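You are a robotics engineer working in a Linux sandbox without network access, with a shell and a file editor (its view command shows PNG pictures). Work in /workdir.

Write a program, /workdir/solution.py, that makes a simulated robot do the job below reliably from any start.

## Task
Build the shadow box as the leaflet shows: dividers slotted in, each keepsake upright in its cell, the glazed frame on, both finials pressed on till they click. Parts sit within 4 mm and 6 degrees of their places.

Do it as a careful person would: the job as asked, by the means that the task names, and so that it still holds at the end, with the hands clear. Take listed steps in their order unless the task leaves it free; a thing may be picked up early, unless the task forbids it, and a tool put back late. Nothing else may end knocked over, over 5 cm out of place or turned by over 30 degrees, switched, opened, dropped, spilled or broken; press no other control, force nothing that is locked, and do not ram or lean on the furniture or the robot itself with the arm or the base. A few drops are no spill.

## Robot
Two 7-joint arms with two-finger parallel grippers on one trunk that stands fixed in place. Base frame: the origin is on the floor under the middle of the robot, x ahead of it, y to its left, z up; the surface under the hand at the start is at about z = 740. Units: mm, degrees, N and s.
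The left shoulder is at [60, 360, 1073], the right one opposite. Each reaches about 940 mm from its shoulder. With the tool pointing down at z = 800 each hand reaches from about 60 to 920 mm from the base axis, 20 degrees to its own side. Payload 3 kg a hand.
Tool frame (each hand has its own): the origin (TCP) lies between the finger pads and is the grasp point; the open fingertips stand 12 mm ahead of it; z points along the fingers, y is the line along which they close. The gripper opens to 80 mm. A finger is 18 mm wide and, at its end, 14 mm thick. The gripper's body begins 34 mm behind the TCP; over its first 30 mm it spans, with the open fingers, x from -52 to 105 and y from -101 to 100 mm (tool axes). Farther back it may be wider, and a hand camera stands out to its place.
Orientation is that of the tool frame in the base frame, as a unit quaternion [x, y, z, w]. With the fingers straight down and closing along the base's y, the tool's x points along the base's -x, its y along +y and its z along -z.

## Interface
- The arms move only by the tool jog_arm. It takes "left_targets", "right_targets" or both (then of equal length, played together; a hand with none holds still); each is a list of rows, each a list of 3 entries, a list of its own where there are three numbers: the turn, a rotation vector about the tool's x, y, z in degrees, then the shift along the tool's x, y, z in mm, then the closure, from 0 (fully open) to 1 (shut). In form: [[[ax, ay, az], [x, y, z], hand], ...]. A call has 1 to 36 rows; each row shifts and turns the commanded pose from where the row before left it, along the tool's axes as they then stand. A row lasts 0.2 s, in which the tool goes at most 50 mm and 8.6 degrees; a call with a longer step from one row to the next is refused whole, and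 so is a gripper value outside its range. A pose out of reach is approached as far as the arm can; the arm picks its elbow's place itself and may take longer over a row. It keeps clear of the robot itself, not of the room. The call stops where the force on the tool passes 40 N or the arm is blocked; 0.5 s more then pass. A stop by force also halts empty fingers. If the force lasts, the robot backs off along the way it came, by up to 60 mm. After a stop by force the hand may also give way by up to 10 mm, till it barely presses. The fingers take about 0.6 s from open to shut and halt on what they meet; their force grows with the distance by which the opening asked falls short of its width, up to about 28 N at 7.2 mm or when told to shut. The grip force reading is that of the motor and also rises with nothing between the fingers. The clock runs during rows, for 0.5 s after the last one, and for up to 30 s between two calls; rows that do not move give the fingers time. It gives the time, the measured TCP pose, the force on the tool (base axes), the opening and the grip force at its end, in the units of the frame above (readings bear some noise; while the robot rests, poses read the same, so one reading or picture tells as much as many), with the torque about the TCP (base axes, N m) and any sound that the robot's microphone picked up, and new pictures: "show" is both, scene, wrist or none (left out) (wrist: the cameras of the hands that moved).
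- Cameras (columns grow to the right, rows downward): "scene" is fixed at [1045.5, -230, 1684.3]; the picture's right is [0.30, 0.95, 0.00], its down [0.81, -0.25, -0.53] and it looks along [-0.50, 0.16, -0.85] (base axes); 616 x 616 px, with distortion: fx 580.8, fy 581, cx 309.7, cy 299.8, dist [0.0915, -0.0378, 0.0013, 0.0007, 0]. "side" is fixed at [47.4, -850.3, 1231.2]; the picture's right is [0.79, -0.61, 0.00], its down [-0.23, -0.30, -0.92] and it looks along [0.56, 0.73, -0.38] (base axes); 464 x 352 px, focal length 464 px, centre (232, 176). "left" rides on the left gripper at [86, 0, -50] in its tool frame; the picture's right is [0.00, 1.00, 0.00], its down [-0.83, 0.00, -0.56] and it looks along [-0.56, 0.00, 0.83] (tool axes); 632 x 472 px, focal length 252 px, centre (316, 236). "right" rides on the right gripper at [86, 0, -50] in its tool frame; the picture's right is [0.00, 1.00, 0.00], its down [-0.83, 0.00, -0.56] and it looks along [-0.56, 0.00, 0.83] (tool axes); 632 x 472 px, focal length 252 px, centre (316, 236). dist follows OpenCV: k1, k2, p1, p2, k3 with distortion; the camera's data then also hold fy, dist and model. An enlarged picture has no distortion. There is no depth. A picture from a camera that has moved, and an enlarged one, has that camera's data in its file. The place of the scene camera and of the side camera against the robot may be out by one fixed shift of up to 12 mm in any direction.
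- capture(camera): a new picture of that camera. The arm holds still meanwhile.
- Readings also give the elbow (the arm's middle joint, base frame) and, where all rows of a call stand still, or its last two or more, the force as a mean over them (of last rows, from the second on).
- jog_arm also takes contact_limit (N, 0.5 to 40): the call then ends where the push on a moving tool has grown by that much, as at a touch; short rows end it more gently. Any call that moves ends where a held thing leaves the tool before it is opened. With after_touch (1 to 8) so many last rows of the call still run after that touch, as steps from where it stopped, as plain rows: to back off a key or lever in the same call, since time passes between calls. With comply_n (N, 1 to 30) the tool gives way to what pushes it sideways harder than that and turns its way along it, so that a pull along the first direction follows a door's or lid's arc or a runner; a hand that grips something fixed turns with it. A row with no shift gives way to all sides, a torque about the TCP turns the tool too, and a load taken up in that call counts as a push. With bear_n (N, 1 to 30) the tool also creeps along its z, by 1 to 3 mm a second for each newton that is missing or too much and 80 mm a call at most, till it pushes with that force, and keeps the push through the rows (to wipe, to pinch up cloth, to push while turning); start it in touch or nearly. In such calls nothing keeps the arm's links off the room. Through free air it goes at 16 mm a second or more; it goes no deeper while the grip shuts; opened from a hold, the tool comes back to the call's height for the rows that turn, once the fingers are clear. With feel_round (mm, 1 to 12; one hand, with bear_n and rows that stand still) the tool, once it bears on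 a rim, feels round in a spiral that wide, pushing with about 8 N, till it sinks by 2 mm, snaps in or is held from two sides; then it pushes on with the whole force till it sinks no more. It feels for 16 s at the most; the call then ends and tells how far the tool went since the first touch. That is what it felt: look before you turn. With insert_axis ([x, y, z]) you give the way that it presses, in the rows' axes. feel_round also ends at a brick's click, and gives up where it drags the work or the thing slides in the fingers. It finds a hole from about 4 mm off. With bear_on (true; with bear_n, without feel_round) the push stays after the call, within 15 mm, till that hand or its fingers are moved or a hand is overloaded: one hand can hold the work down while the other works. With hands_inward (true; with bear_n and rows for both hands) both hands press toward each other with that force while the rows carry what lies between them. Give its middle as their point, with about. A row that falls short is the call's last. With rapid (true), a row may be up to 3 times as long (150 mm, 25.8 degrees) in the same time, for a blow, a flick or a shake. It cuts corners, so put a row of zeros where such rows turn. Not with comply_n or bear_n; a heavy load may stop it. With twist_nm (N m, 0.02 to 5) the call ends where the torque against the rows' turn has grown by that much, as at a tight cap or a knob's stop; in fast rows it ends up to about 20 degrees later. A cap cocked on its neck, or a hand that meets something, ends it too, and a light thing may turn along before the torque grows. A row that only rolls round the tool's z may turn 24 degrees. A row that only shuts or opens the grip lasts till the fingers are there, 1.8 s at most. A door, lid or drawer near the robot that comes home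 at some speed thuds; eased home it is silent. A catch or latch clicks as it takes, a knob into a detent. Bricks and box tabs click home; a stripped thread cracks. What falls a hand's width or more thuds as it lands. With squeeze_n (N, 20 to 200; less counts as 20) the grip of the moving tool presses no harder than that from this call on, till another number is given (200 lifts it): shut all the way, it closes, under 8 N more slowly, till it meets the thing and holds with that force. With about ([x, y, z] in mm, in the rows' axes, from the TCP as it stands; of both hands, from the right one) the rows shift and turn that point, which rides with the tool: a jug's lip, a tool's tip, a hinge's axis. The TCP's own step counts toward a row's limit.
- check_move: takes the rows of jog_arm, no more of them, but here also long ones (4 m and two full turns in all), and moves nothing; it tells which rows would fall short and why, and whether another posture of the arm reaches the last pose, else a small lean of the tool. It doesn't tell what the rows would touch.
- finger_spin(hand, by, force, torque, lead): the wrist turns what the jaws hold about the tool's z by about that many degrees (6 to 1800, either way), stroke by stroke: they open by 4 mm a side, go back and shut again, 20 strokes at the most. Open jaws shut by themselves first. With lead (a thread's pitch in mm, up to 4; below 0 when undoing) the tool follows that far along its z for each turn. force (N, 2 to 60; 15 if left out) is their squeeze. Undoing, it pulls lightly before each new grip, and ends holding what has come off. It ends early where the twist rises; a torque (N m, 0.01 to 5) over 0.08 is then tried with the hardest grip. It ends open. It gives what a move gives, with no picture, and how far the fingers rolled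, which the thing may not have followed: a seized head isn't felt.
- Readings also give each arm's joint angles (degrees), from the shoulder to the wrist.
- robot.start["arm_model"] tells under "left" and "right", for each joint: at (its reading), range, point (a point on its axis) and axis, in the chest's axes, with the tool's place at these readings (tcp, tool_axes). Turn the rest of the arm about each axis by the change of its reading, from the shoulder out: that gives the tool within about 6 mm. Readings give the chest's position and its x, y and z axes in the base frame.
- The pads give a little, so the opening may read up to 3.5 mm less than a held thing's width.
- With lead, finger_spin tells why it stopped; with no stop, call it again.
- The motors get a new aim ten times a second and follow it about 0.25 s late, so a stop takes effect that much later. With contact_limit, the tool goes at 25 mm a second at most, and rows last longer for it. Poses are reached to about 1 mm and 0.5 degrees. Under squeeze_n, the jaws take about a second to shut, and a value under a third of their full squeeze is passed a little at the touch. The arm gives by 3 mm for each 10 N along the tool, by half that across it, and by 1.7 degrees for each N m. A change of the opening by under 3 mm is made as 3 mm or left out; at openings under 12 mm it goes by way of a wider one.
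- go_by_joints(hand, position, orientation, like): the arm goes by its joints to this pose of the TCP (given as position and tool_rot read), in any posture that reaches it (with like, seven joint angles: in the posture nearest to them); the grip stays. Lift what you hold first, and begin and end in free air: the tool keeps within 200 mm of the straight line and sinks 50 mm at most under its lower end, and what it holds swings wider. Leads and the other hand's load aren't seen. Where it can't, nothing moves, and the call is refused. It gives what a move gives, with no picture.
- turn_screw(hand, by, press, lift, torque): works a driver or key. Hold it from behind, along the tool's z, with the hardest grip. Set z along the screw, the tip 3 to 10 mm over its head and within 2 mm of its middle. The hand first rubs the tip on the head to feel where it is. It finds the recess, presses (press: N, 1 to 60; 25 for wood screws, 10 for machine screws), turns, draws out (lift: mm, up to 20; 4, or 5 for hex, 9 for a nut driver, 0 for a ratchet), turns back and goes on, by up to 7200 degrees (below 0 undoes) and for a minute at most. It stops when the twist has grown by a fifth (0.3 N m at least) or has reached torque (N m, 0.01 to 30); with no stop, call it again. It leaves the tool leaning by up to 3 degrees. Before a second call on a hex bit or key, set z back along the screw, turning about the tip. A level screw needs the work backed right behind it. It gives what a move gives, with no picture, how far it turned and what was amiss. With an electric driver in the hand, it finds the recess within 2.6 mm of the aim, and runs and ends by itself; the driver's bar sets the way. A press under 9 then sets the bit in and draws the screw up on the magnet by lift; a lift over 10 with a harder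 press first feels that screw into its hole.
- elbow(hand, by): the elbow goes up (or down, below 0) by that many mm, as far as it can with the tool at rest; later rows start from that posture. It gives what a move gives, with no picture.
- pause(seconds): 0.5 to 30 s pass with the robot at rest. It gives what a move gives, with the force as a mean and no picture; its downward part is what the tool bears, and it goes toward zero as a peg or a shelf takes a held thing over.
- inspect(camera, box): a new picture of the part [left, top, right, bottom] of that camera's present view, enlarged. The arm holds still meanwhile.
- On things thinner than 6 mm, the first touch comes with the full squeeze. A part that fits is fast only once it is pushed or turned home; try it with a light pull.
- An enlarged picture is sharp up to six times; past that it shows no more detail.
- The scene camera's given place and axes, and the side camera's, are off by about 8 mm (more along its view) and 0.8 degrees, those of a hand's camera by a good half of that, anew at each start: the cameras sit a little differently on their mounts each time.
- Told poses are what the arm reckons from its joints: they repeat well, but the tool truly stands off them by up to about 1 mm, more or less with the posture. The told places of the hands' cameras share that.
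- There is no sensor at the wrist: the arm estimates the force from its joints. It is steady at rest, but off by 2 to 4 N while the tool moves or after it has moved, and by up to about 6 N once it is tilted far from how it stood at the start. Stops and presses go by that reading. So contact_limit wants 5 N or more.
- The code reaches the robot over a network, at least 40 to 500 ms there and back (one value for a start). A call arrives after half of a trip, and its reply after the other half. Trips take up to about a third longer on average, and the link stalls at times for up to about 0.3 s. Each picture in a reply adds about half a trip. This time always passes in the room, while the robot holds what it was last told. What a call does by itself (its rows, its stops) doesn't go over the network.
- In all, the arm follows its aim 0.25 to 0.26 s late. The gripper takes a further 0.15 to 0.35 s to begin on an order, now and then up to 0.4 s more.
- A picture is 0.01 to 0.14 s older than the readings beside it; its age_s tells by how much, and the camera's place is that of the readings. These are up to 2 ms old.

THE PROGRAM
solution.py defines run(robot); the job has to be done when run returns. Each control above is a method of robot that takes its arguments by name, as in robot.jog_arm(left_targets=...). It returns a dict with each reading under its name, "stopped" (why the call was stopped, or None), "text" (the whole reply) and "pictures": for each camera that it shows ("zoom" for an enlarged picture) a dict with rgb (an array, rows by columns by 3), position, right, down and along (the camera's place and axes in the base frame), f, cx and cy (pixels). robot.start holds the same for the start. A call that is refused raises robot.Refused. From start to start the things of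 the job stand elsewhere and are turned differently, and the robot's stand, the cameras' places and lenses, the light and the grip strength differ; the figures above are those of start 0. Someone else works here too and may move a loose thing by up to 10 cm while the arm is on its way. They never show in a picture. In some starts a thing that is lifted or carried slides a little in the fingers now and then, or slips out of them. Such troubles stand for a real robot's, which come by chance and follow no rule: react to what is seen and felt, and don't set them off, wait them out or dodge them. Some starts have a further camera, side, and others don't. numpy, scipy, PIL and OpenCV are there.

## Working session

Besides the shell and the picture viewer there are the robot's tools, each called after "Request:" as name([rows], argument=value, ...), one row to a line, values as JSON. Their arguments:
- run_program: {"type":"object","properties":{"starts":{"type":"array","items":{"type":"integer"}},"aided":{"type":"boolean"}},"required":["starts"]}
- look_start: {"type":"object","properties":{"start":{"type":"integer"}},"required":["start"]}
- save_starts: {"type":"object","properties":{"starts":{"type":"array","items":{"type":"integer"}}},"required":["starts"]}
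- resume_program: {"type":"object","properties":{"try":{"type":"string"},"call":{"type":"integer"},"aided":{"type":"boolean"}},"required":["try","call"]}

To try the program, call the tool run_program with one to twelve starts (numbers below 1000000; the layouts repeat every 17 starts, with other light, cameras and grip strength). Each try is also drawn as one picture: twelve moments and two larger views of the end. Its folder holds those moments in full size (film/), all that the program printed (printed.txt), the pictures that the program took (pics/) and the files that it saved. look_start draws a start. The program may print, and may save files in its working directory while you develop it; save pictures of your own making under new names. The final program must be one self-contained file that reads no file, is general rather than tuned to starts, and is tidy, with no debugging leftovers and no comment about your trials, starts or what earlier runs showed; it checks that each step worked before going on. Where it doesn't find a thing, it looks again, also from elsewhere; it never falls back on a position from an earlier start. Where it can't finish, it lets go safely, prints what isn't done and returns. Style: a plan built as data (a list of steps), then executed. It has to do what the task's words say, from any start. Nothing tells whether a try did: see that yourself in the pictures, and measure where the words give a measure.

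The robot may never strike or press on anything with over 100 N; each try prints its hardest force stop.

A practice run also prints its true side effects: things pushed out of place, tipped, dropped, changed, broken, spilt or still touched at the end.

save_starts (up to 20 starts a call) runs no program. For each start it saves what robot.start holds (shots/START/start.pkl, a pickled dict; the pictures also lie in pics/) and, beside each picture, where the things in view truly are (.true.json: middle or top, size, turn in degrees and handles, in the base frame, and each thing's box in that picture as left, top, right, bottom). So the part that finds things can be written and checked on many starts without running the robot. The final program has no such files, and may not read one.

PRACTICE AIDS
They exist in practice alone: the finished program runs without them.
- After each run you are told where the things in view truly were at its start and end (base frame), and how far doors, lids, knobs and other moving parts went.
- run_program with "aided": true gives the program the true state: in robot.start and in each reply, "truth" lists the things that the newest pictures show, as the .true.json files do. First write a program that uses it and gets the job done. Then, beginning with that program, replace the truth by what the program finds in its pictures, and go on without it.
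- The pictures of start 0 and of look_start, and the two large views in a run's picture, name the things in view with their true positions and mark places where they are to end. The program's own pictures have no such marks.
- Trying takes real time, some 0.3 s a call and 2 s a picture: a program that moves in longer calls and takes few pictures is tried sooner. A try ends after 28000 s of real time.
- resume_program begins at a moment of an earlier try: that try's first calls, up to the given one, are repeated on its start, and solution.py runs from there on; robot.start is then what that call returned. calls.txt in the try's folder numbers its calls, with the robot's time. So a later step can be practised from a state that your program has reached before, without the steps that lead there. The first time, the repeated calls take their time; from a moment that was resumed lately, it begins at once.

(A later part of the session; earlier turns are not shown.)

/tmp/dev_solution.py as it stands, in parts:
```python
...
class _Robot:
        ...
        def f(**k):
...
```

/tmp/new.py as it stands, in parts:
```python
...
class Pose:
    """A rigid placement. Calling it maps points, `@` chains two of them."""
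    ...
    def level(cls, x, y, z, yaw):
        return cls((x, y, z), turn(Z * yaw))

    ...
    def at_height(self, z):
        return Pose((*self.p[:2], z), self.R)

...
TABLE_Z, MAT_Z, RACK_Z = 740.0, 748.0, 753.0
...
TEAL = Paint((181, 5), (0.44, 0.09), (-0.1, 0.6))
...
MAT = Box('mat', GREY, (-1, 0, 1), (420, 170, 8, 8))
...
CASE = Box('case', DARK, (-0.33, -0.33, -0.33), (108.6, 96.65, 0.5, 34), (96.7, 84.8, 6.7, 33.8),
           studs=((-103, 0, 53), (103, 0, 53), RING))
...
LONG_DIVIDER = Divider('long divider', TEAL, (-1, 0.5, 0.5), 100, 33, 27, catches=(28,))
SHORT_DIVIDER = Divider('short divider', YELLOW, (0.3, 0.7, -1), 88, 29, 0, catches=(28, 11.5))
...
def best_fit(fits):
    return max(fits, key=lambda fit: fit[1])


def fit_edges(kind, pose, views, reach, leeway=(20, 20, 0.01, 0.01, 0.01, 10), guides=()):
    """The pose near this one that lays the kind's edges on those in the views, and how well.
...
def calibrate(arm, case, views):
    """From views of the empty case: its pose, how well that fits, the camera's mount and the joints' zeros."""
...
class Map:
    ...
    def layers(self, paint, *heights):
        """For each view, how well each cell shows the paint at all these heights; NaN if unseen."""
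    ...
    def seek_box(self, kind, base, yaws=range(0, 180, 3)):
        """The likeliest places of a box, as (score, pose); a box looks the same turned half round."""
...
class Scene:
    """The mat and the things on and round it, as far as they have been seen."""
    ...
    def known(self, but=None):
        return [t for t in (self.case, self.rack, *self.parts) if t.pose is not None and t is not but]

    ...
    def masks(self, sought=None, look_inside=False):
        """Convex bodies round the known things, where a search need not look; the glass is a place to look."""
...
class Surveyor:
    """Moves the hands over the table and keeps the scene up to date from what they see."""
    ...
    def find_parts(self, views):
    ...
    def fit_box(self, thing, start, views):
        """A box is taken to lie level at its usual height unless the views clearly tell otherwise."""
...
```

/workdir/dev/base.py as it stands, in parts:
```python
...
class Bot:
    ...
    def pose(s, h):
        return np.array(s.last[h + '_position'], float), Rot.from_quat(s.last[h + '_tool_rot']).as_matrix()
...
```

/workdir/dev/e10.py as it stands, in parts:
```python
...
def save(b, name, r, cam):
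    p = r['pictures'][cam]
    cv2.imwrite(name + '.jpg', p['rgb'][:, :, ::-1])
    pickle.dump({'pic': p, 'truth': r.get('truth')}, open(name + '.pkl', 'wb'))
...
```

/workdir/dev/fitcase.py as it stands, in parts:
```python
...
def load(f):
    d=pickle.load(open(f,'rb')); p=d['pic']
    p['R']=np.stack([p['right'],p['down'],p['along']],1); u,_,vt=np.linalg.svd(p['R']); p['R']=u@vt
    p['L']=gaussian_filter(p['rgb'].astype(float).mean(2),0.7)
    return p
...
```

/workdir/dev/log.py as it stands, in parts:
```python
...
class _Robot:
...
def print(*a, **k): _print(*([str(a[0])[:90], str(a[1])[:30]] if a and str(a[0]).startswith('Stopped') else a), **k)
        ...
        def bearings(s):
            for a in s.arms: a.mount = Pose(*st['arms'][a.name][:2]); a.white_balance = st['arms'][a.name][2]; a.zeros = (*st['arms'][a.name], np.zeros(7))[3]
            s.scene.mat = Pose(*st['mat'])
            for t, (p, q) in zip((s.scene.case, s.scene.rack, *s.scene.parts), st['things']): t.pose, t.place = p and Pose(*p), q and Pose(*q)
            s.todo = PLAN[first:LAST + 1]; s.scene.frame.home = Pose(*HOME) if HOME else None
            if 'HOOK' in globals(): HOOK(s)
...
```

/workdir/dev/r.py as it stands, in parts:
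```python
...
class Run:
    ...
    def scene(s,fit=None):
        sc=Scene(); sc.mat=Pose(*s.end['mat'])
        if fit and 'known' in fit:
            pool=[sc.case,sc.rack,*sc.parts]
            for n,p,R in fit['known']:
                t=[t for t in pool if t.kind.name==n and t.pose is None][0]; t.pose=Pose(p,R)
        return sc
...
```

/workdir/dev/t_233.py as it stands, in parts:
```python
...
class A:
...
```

View /tmp/m.png

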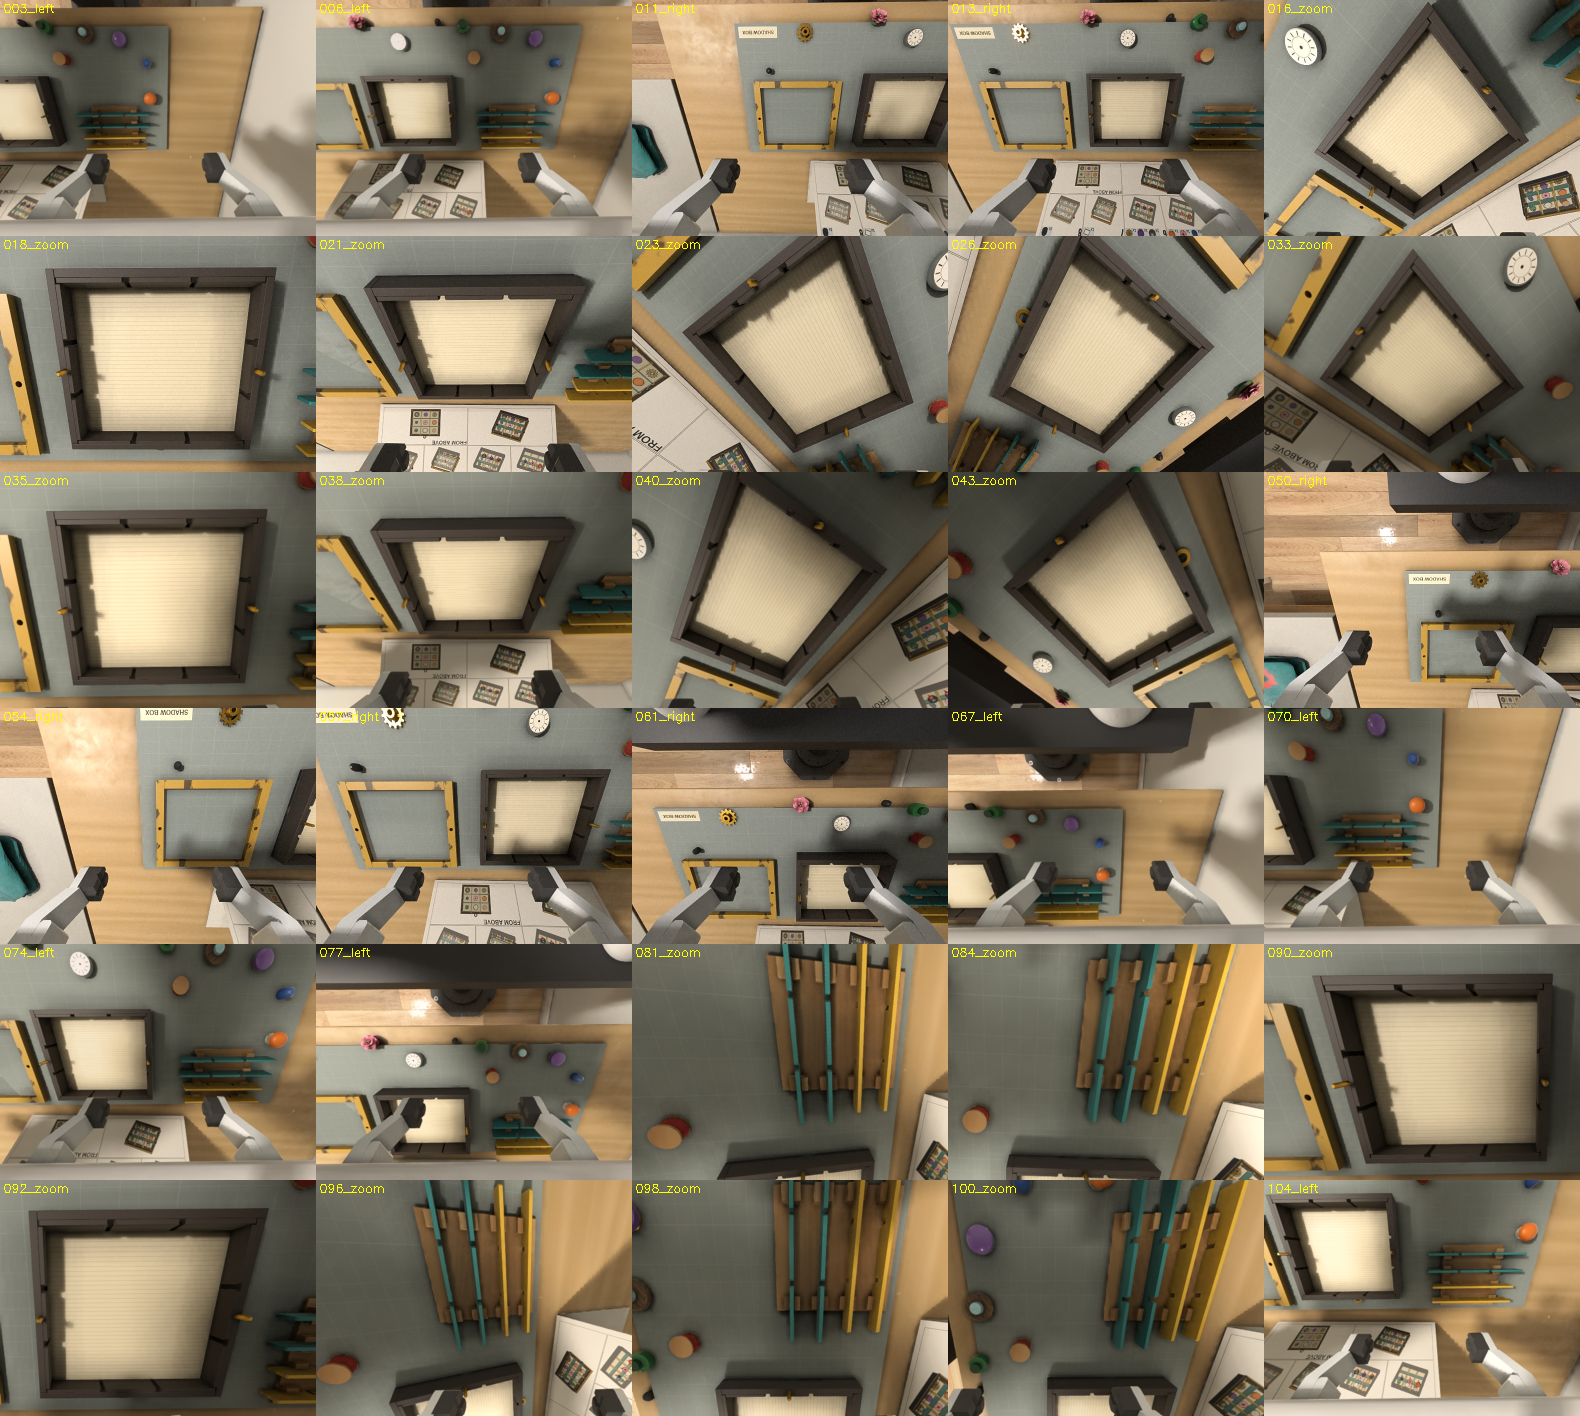

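```bash
cd /workdir; sed -n 175,340p src/p7_scene.py
```

```text
        while len(chosen) < 6 and np.isfinite(merit.max()):
            chosen.append(spots[merit.argmax()])
            merit[np.linalg.norm(spots - chosen[-1], axis=1) < 60] = -np.inf
        return chosen


# ---------------------------------------------------------------- choosing grips


@dataclass
class Transfer:
    """A way to take a thing and set it down elsewhere."""

    cost: float
    arm: Arm
    grip: Grip
    opening: float      # on the way to the thing
    approach: Pose      # of the tool, with the fingertips just clear of the thing
    pick: Pose          # of the tool
    put: Pose           # of the tool
    drop: float = 0     # how far the thing falls because the fingers can't follow it down
    handed: object = None   # the transfer by which the other hand brings it to the pick


class Planner:
    """Weighs the grips of one thing against the arms' reach and the room for the hand."""

    RELEASE = 4.0   # by how much the fingers open to let go
    MEETING = np.array([520.0, -80.0, 960.0])     # where a thing goes from hand to hand

    def __init__(self, scene, thing):
        self.scene, self.thing, self.obstacles = scene, thing, scene.obstacles(thing)

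    @staticmethod
    def strain(arm, tool):
        """The cost of an awkward pose; infinite if it is out of reach or deep in the other arm's half."""
        across = max(-arm.side * tool([0 * Z, -FLANGE * Z])[:, 1])
        if tool.R[2, 2] > -0.5 or across > 260 or not arm.reaches(tool, 2):
            return np.inf
        *tip, yaw = arm.attitude(tool)
        excesses = ((abs(yaw + 80 * arm.side) - 118) / 3, across / 50, -arm.bend(tool) / 3,
                    np.linalg.norm(arm.wrist(tool)) - STRETCHED + 14)
        return np.linalg.norm(tip) / 12 + abs(yaw) / 50 + np.maximum(excesses, 0).sum()

    def meeting_strain(self, arm, tool):
        """The same where two hands meet: each stays on its own side, and neither points up."""
        if tool.R[2, 2] > 0.2 or (tool(-Z * 100) - self.MEETING)[1] * arm.side < 30 or not arm.reaches(tool):
            return np.inf
        return abs(arm.attitude(tool)[3] + 50 * arm.side) / 5

    def approach(self, pick):
        back = -pick.R[:, 2]
        over = ((self.thing.pose(self.thing.kind.points) - pick.p) @ back).max() + FINGERTIP + 8
        return pick.shifted(back * over)

    def picks(self, arm, grip):
        kind = self.thing.kind
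        if hand_distance(grip.width + 4, grip.pose.inverse(kind.points)) < 0:
            return
        for symmetry in [Pose()] if grip.improvised else kind.turns:
            tool = self.thing.pose @ symmetry @ grip.pose
            strain = self.strain(arm, tool)
            options = []
            for spare in (15, 10, 7, 5) if strain < np.inf else ():
                room = self.scene.room(tool, grip.width + spare, self.obstacles)
                if room > 0.5:
                    options.append((strain + 10 / min(room, 5) + 30 / spare - 4, grip.width + spare))
                if not -5 < room < 4:
                    break
            if options and self.scene.room(tool, grip.width + 1, self.obstacles) > 0:    # no wall between them
                cost, opening = min(options)
                yield cost, tool, opening

    def pinches(self):
        """Grips from above that close on the thing whichever way it lies."""
        pose, grips = self.thing.pose, []
        for yaw, lean, along, depth in itertools.product(range(0, 360, 15), (0, 20, -20), (0, 4, -4), (4, 0)):
            R = pointing_down(yaw, lean)
            tool = Pose(self.thing.middle + R @ (along, 0, depth - FINGERTIP), R)
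            x, y, z = tool.inverse(pose(self.thing.kind.points)).T
            between = y[(np.abs(x) < 9) & (z < FINGERTIP - 1)]
            if len(between):
                centred = pose.inverse @ tool @ Pose(Y * (between.min() + between.max()) / 2)
                grips.append(Grip(centred, np.ptp(between) - 1, np.ptp(between) + abs(along) - depth, True))
        return sorted(grips, key=lambda grip: grip.cost)

    def resting(self, near, tilts):
        """Goals, as (cost, pose), on free spots of the mat with one of these tilts."""
        kind, goals = self.thing.kind, []
        for rank, spot in enumerate(self.scene.free_spots(self.thing, near)):
            for tilt, symmetry in itertools.product(tilts, kind.turns[::2]):
                pose = symmetry @ Pose(R=turn(Y * tilt))
                shift = spot - Z * pose(kind.points)[:, 2].min() - pose(kind.middle) * (1, 1, 0)
                goals.append((2 * rank + abs(tilt), pose.shifted(shift)))
        return goals

    def puts(self, arm, grip, goals, drops):
        for cost, goal in goals:
            tool = goal @ grip.pose
            strain = self.strain(arm, tool)
            for drop in drops if strain < np.inf else ():
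                room = self.scene.room(tool.shifted(Z * (drop - 2)), grip.width + self.RELEASE, self.obstacles)
                if room > -0.3 and all(self.scene.room(tool.shifted(Z * (drop + up)), grip.width, self.obstacles) > 1
                                       for up in (0, 8, 16)):
                    yield cost + strain + 2 * drop + 2 * max(0, 2 - room), tool.shifted(Z * drop), drop
                    break

    def best(self, arms, grips, goals, drops=(0,)):
        """Transfers, cheapest first, to one of the goals, which are given as (cost, pose)."""
        found = []
        for grip, arm in itertools.product(grips, arms):
            if len(found) > 20 and grip.cost > min(transfer.cost for transfer in found):
                break
            picks = sorted(self.picks(arm, grip), key=lambda pick: pick[0])[:3]
            puts = sorted(self.puts(arm, grip, goals, drops), key=lambda put: put[0])[:3] if picks else []
            for (first, pick, opening), (second, put, drop) in itertools.product(picks, puts):
                roll = abs(arm.attitude(put)[3] - arm.attitude(pick)[3])
                cost = grip.cost + first + second + roll / 100 + 2 * (arm is not self.thing.views[0].arm)
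                found.append(Transfer(cost, arm, grip, opening, self.approach(pick), pick, put, drop))
        return sorted(found, key=lambda transfer: transfer.cost)

    def presses(self, arms):
        """Transfers, cheapest first, that set the ends of shut fingers on top of the thing."""
        kind = self.thing.kind
        grips = [Round.grip(kind.height + 0.3 * abs(lean) + 1, 0, lean, 0, abs(lean)) for lean in (0, 12, -12)]
        on_foot = Round.grip(-1, 0, 180, 0)
        return self.best(arms, [*grips, on_foot], [(0, self.thing.pose @ symmetry) for symmetry in kind.turns])

    def nudges(self, arms, way):
        """The same on its rear shoulder, leaning the way it is to go: so it neither tips nor stays behind."""
        points, ahead, found = self.thing.pose(self.thing.kind.points), unit(way), []
        for lean, yaw, inward in itertools.product((20, 14, 8), range(0, 360, 15), (0, 3, 5, 6.5)):
            tip = turn(np.cross(ahead, Z) * lean)
            depths = points @ tip @ -Z
            shoulder = points[depths < depths.min() + 0.2].mean(0)
            tool = Pose(shoulder + tip @ (ahead * inward + Z * FINGERTIP), tip @ pointing_down(yaw))
            room = min(self.scene.room(tool.shifted(shift), 0, self.obstacles) for shift in (0 * way, way))
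            for arm in arms if room > 0.5 else ():
                cost = self.strain(arm, tool) + 100 / lean + inward / 2 + 6 / min(room, 2)
                found.append(Transfer(cost, arm, None, 0, tool, tool, tool))
        return sorted((transfer for transfer in found if transfer.cost < np.inf), key=lambda transfer: transfer.cost)

    def relays(self, arms, goals):
        """Transfers, cheapest first, in which the thing is turned over by going from hand to hand."""
        kind, found = self.thing.kind, []
        offers = [Pose(self.MEETING - R @ kind.middle, R) for R in kind.offers]
        for grips, (giver, taker), offer in itertools.product(kind.relays, (arms, arms[::-1]), offers):
            (giving, taking), (given, taken) = grips, (offer @ grip.pose for grip in grips)
            meeting = self.meeting_strain(giver, given) + self.meeting_strain(taker, taken)
            if meeting == np.inf:
                continue
            picks = sorted(self.picks(giver, giving), key=lambda pick: pick[0])[:2]
            puts = sorted(self.puts(taker, taking, goals, (0,)), key=lambda put: put[0])[:2] if picks else []
            for (first, pick, opening), (second, put, _) in itertools.product(picks, puts):
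                handed = Transfer(0, giver, giving, opening, self.approach(pick), pick, given)
                found.append(Transfer(giving.cost + first + meeting + second, taker, taking, taking.width + 26,
                                      taken @ Pose(-Z * 90), taken, put, handed=handed))
        return sorted(found, key=lambda transfer: transfer.cost)
```

```bash
cd /workdir; cp solution.py /tmp/new.py; cat > dev/t_277.py <<'E'
import sys
sys.path.insert(0,'/workdir/dev')
from t_mat2 import *
def files(d): return sorted((f for f in glob.glob(d+'/pics/*.png') if not f.split('/')[-1].startswith('000')),key=lambda f:int(f.split('/')[-1].split('_')[0]))
def setup(d):
    L,R=A('left'),A('right'); fs=files(d)
    if 'zoom' not in fs[9] : fs=fs[9:]
    if not ('left' in fs[0] and 'right' in fs[3] and all('zoom' in f for f in fs[4:14]) and not any('zoom' in f for f in fs[14:22])): return None
    views=[load(f,L if 'left' in f else R) for f in fs[:4]]
    score,mat,chart=bearings(views,[L,R])
    case = fit_edges(CASE, chart.seek_box(CASE, MAT_Z)[0][1], views, 36)[0]
    for arm,g in ((R,fs[4:9]),(L,fs[9:14])):
        own=[load(f,arm) for f in g]
        case,q,arm.mount,arm.zeros=best_fit(calibrate(arm,case@Pose.level(0,0,0,y),own) for y in (0,90))
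    sweep=[load(f,L if 'left' in f else R) for f in fs[14:22]]
    s=Surveyor.__new__(Surveyor); s.scene=Scene(); s.scene.mat=fit_edges(MAT,mat,views,22)[0]; s.scene.case.pose=case.at_height(MAT_Z)
    return s,sweep+views,L,R
if __name__=='__main__':
    d='/workdir/runs/083_start277'
    s,views,L,R=setup(d); print(s.scene.mat.p,s.scene.case.pose.p,L.white_balance.round(2).tolist(),R.white_balance.round(2).tolist(),L.mount.p,R.mount.p)
    chart=s.chart(views,s.scene.masks())
    for k in (LONG_DIVIDER,SHORT_DIVIDER): print([(round(float(a),2),p.p,p.yaw) for a,p in chart.seek_box(k,RACK_Z)])
    s.find_parts(views)
    for t in s.scene.known(): print(t.kind.name,t.middle,round(t.pose.yaw))
    lay=chart.layers(TEAL,RACK_Z+10,RACK_Z+24)[:,70:190,330:500]
    lay=[*lay,np.nanmean(lay,0),*[lay[0]*0]*2]
    Image.fromarray(cv2.resize((np.nan_to_num(np.vstack([np.hstack(lay[k:k+5]) for k in (0,5,10)]),nan=0.3)*255).astype(np.uint8),None,fx=1.8,fy=1.8)).save('/tmp/m.png')
    t=min((p for p in s.scene.parts if p.kind is LONG_DIVIDER),key=lambda p:np.linalg.norm(p.middle-s.scene.case.pose.p))
    r=s.fit_box(t,t.pose,[load(d+f'/pics/{n}_zoom.png',L) for n in ('081','084')]); print(r and (r.p,r.yaw,r.tilt))
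E
python dev/t_277.py 2>&1 | grep -v -i "warn\|nanmean"
```

```text
[339. -51. 740.] [489.8 -49.6 748. ] [0.949999988079071, 0.9700000286102295, 1.1100000143051147] [0.9800000190734863, 0.9700000286102295, 1.059999942779541] [ 1.8  2.8 -7. ] [-1.4  2.   5.5]
[(0.75, array([493.2, 220.8, 753. ]), 90.0), (0.51, array([495.2, 160.8, 753. ]), 93.0), (0.45, array([495.2, 274.8, 753. ]), 87.0)]
[(0.26, array([ 489.2, -425.2,  753. ]), 3.0000000000000004), (0.24, array([ 463.2, -427.2,  753. ]), 3.0000000000000004), (0.22, array([ 417.2, -289.2,  753. ]), 93.0)]
case [489.8 -49.6 765. ] 90
rack [494.2 190.8 756. ] 90
long divider [493.2 220.8 766.5] 90
long divider [495.2 160.8 766.5] 93
ink bottle [289.2  88.8 760.5] 0
watch face [319.2 -65.2 753.5] 0
cotton reel [355.2 112.8 760.5] 0
thimble [365.2 314.8 759. ] 0
rose [ 277.2 -153.2  756.8] 0
toadstool [453.2 320.8 761. ] 0
nest [299.2 174.8 760. ] 0
china knob [315.2 254.8 759.5] 0
cog [ 305.2 -309.2  754. ] 0
glazed frame [ 509.2 -323.2  753.8] 90
finial [ 387.2 -393.2  756.5] 0
finial [281.2  32.8 756.5] 0
None
```

View /tmp/m.png

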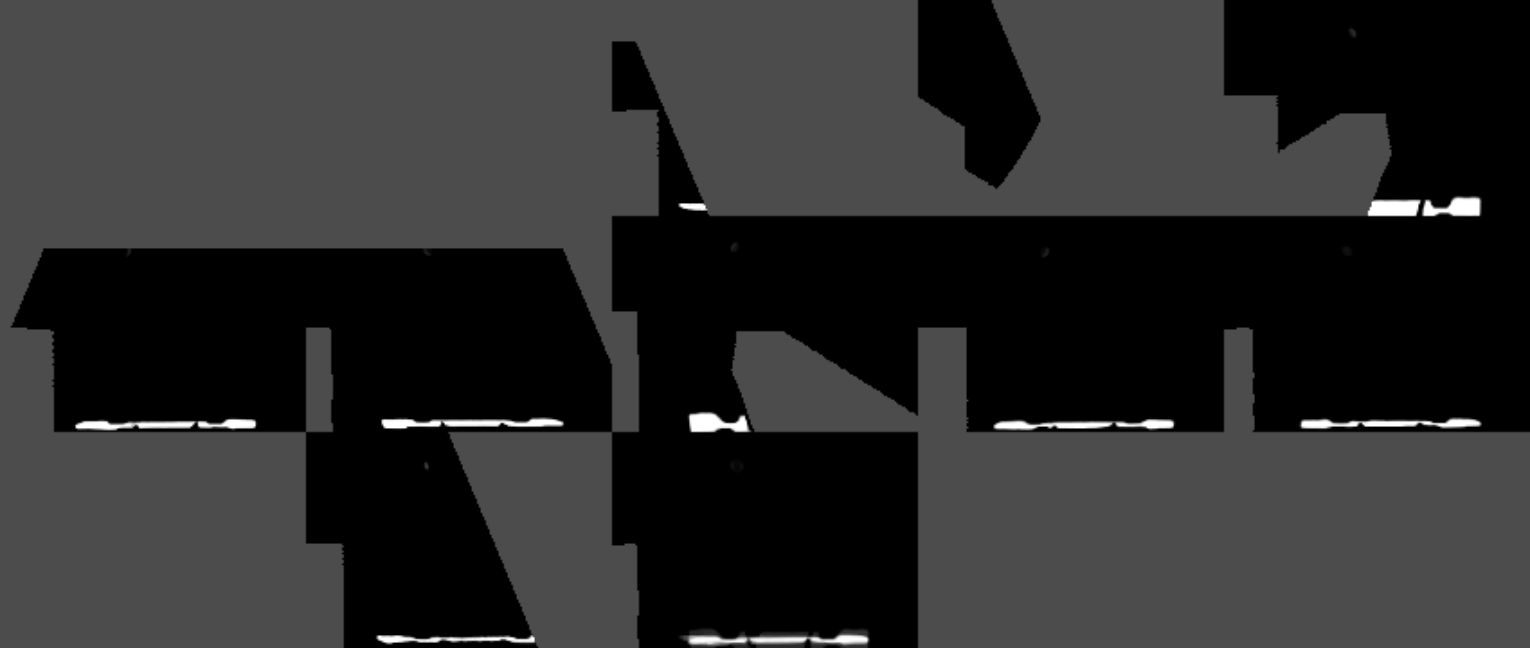

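```bash
cd /workdir && ls && ls src dev && wc -l src/* && cat src/p5_search.py
```

```text
dev
final_063.py
final_075.py
final_082.py
final_083.py
pics
runs
shots
solution.py
src
src_075
src_082
src_083
start0
truth_all.txt
view
dev:
base.py
cal.pkl
data.py
e1.py
e10.py
e11.py
e2.py
e3.py
e4.py
e5.py
e6.py
e7.py
e8.py
e9.py
elb.py
ends.py
fitcase.py
h.py
hook199.py
hook_amend.py
hook_astray.py
hook_bottle.py
hook_exp.py
hook_over.py
hook_slide.py
hook_slip.py
kick.py
lg.sh
line.py
log.py
lv.py
m_left.npy
m_right.npy
meas.py
measure.py
mk.py
mont.py
ov.py
pics.py
probe_finial.py
pv.py
r.py
slips.py
spy.py
sub.py
t1.py
t2.py
t3.py
t_233.py
t_233b.py
t_233c.py
t_233d.py
t_233e.py
t_259.py
t_264.py
t_277.py
t_acc.py
t_audit.py
t_bear.py
t_bear2.py
t_bear3.py
t_bear4.py
t_case.py
t_cell.py
t_cell2.py
t_cell3.py
t_col.py
t_crest.py
t_drop.py
t_f.py
t_fin.py
t_g.py
t_geo.py
t_hub.py
t_joint.py
t_joint2.py
t_joint3.py
t_jolt.py
t_leaf.py
t_mat.py
t_mat2.py
t_mat3.py
t_perch.py
t_r.py
t_ref.py
t_refind.py
t_s.py
t_shape.py
t_slips2.py
t_unwind.py
t_v.py
td.py
td2.py
tl.py
trial.py
wb.pkl
x1.py
x2.py
x3.py

src:
p0_head.py
p1_geometry.py
p2_things.py
p3_vision.py
p4_round.py
p5_search.py
p6_arm.py
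p7_scene.py
p8_looking.py
p9_build.py
    16 src/p0_head.py
    83 src/p1_geometry.py
   257 src/p2_things.py
   203 src/p3_vision.py
   132 src/p4_round.py
   103 src/p5_search.py
   158 src/p6_arm.py
   332 src/p7_scene.py
   380 src/p8_looking.py
   411 src/p9_build.py
  2075 total


# ---------------------------------------------------------------- searching the table


class Map:
    """Views laid onto a horizontal grid, to look for shapes by their true size and colour."""

    def __init__(self, views, low, high, step, hulls=()):
        self.step, self.views = step, views
        axes = [np.arange(a, b, step) for a, b in zip(low[:2], high[:2])]
        self.xy = np.stack(np.meshgrid(*axes, indexing='ij'), -1)
        self.colours = [view.colours(130) * view.clear_of(hulls)[..., None] for view in views]

    def at(self, heights):
        return np.dstack([self.xy, np.broadcast_to(heights, self.xy.shape[:2])])

    def layers(self, paint, *heights):
        """For each view, how well each cell shows the paint at all these heights; NaN if unseen."""
        layers = []
        for view, colours in zip(self.views, self.colours):
            match, layer = paint.match(colours), 1.0
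            for z in heights:
                points = self.at(z)
                steep = np.linalg.norm(points - view.camera.p, axis=2) < 1.9 * (view.camera.p[2] - z)
                layer = layer * np.where(steep, view.sample(match, view.project(points)), np.nan)
            layers.append(layer)
        return np.array(layers, np.float32)

    def stencil(self, radius, yaw=0.0):
        """The coordinates, in axes turned by yaw, of the cells round a point."""
        span = np.arange(-math.ceil(radius / self.step), math.ceil(radius / self.step) + 1) * self.step
        return np.stack(np.meshgrid(span, span, indexing='ij'), -1) @ turn(Z * yaw)[:2, :2]

    @staticmethod
    def means(layers, *shapes):
        """For each shape, the layers' mean under it at each cell."""
        count = np.isfinite(layers).sum(0)
        both = np.dstack([np.nansum(layers, 0) / np.maximum(count, 1), count > 0]).astype(np.float32)
        for shape in shapes:
            sums = cv2.filter2D(both, -1, shape / np.float32(shape.sum()), borderType=cv2.BORDER_CONSTANT)
            yield sums[..., 0] / np.maximum(sums[..., 1], 0.8)

    def peaks(self, score, count):
        for _ in range(count):
            cell = np.unravel_index(score.argmax(), score.shape)
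            yield cell
            score = np.where(np.linalg.norm(self.xy - self.xy[cell], axis=2) < 25, -1, score)

    def seek_round(self, kind, ground):
        """The likeliest places of a round thing, as (score, pose), given the ground's height at each cell."""
        scores = []
        for paint, radius, height in kind.marks:
            cells = self.stencil(radius + 16)
            distance = np.linalg.norm(cells, axis=2)
            ring = (distance > radius + 5) & (distance < radius + 16)
            sectors = (ring & (cells @ way[:2] > 0.87 * distance) for way in CIRCLE[::3])
            on, *beside = self.means(self.layers(paint, ground + height), distance <= radius, *sectors)
            scores.append(on - np.sort(beside, 0)[-3:].mean(0))
        score = (scores[0] + np.mean(scores, 0)) / 2
        return [(score[cell], Pose((*self.xy[cell], ground[cell]))) for cell in self.peaks(score, 10)]

    def seek_newcomer(self, kind, ground, earlier):
        """The same where it may be perched, going by what differs from earlier views from the same stances."""
        disc = np.linalg.norm(self.stencil(kind.radius), axis=2) < 0.8 * kind.radius
        rises, scores = range(0, 37, 6), []
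        for rise in rises:
            points = self.at(ground + rise + kind.height / 2)
            new, old = (np.log([view.sample(view.rgb, view.project(points)) + 10 for view in views])
                        for views in (self.views, earlier))
            change = np.linalg.norm(new - old - np.nanmedian(new - old, (1, 2), keepdims=True), axis=3)
            scores += self.means(ramp(change, 0.1, 0.5), disc)
        score, rise = np.max(scores, 0), np.take(rises, np.argmax(scores, 0))
        return [(score[cell], Pose((*self.xy[cell], ground[cell] + rise[cell]))) for cell in self.peaks(score, 2)]

    def seek_box(self, kind, base, yaws=range(0, 180, 3)):
        """The likeliest places of a box, as (score, pose); a box looks the same turned half round."""
        heights = (10, 24) if isinstance(kind, Divider) else (kind.height,)
        layers = self.layers(kind.paint, *(base + height for height in heights))
        band = kind.half[0] - kind.inside[0] if kind.inside else np.inf
        scores, radius = [], kind.radius + (45 if kind is MAT else 19)
        for yaw in yaws:
            along, across = np.moveaxis(kind.half - np.abs(self.stencil(radius, yaw)), 2, 0)
            depth = np.minimum(along, across)
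            flanks = [np.abs(depth - band - 22) < 8]
            if kind is MAT:     # uncalibrated cameras misjudge its length, and the leaflet at its side is as grey
                flanks += [(np.abs(along + 30) < 15) & (across >= 0)]
            elif kind is not CASE:      # its outer walls and its shadow are as dark as its rim
                flanks += [(np.abs(along + 10) < 5) & (across >= 0), (np.abs(across + 10) < 5) & (along >= 0)]
            on, *beside = self.means(layers, (depth >= 0) & (depth <= band), *(f for f in flanks if f.any()))
            scores.append(on - np.max(beside, 0))
        score, best = np.max(scores, 0), np.argmax(scores, 0)
        return [(score[cell], Pose.level(*self.xy[cell], base, yaws[best[cell]])) for cell in self.peaks(score, 3)]

    def seek_fallen(self, kind):
        """The likeliest places of a divider or frame that may lie on the mat, the rack or the case."""
        heights = [MAT_Z + below for below in (0, RACK.height, CASE.height)]
        if isinstance(kind, Divider):
            found = self.seek_box(kind, RACK_Z) + [(score, pose @ Pose((0, 13.5, 2), turn(X * 90)))
                                                   for z in heights for score, pose in self.seek_box(kind.flat, z)]
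        else:
            found = [candidate for z in heights for candidate in self.seek_box(kind, z)]
        return sorted(found, key=lambda candidate: -candidate[0])
```

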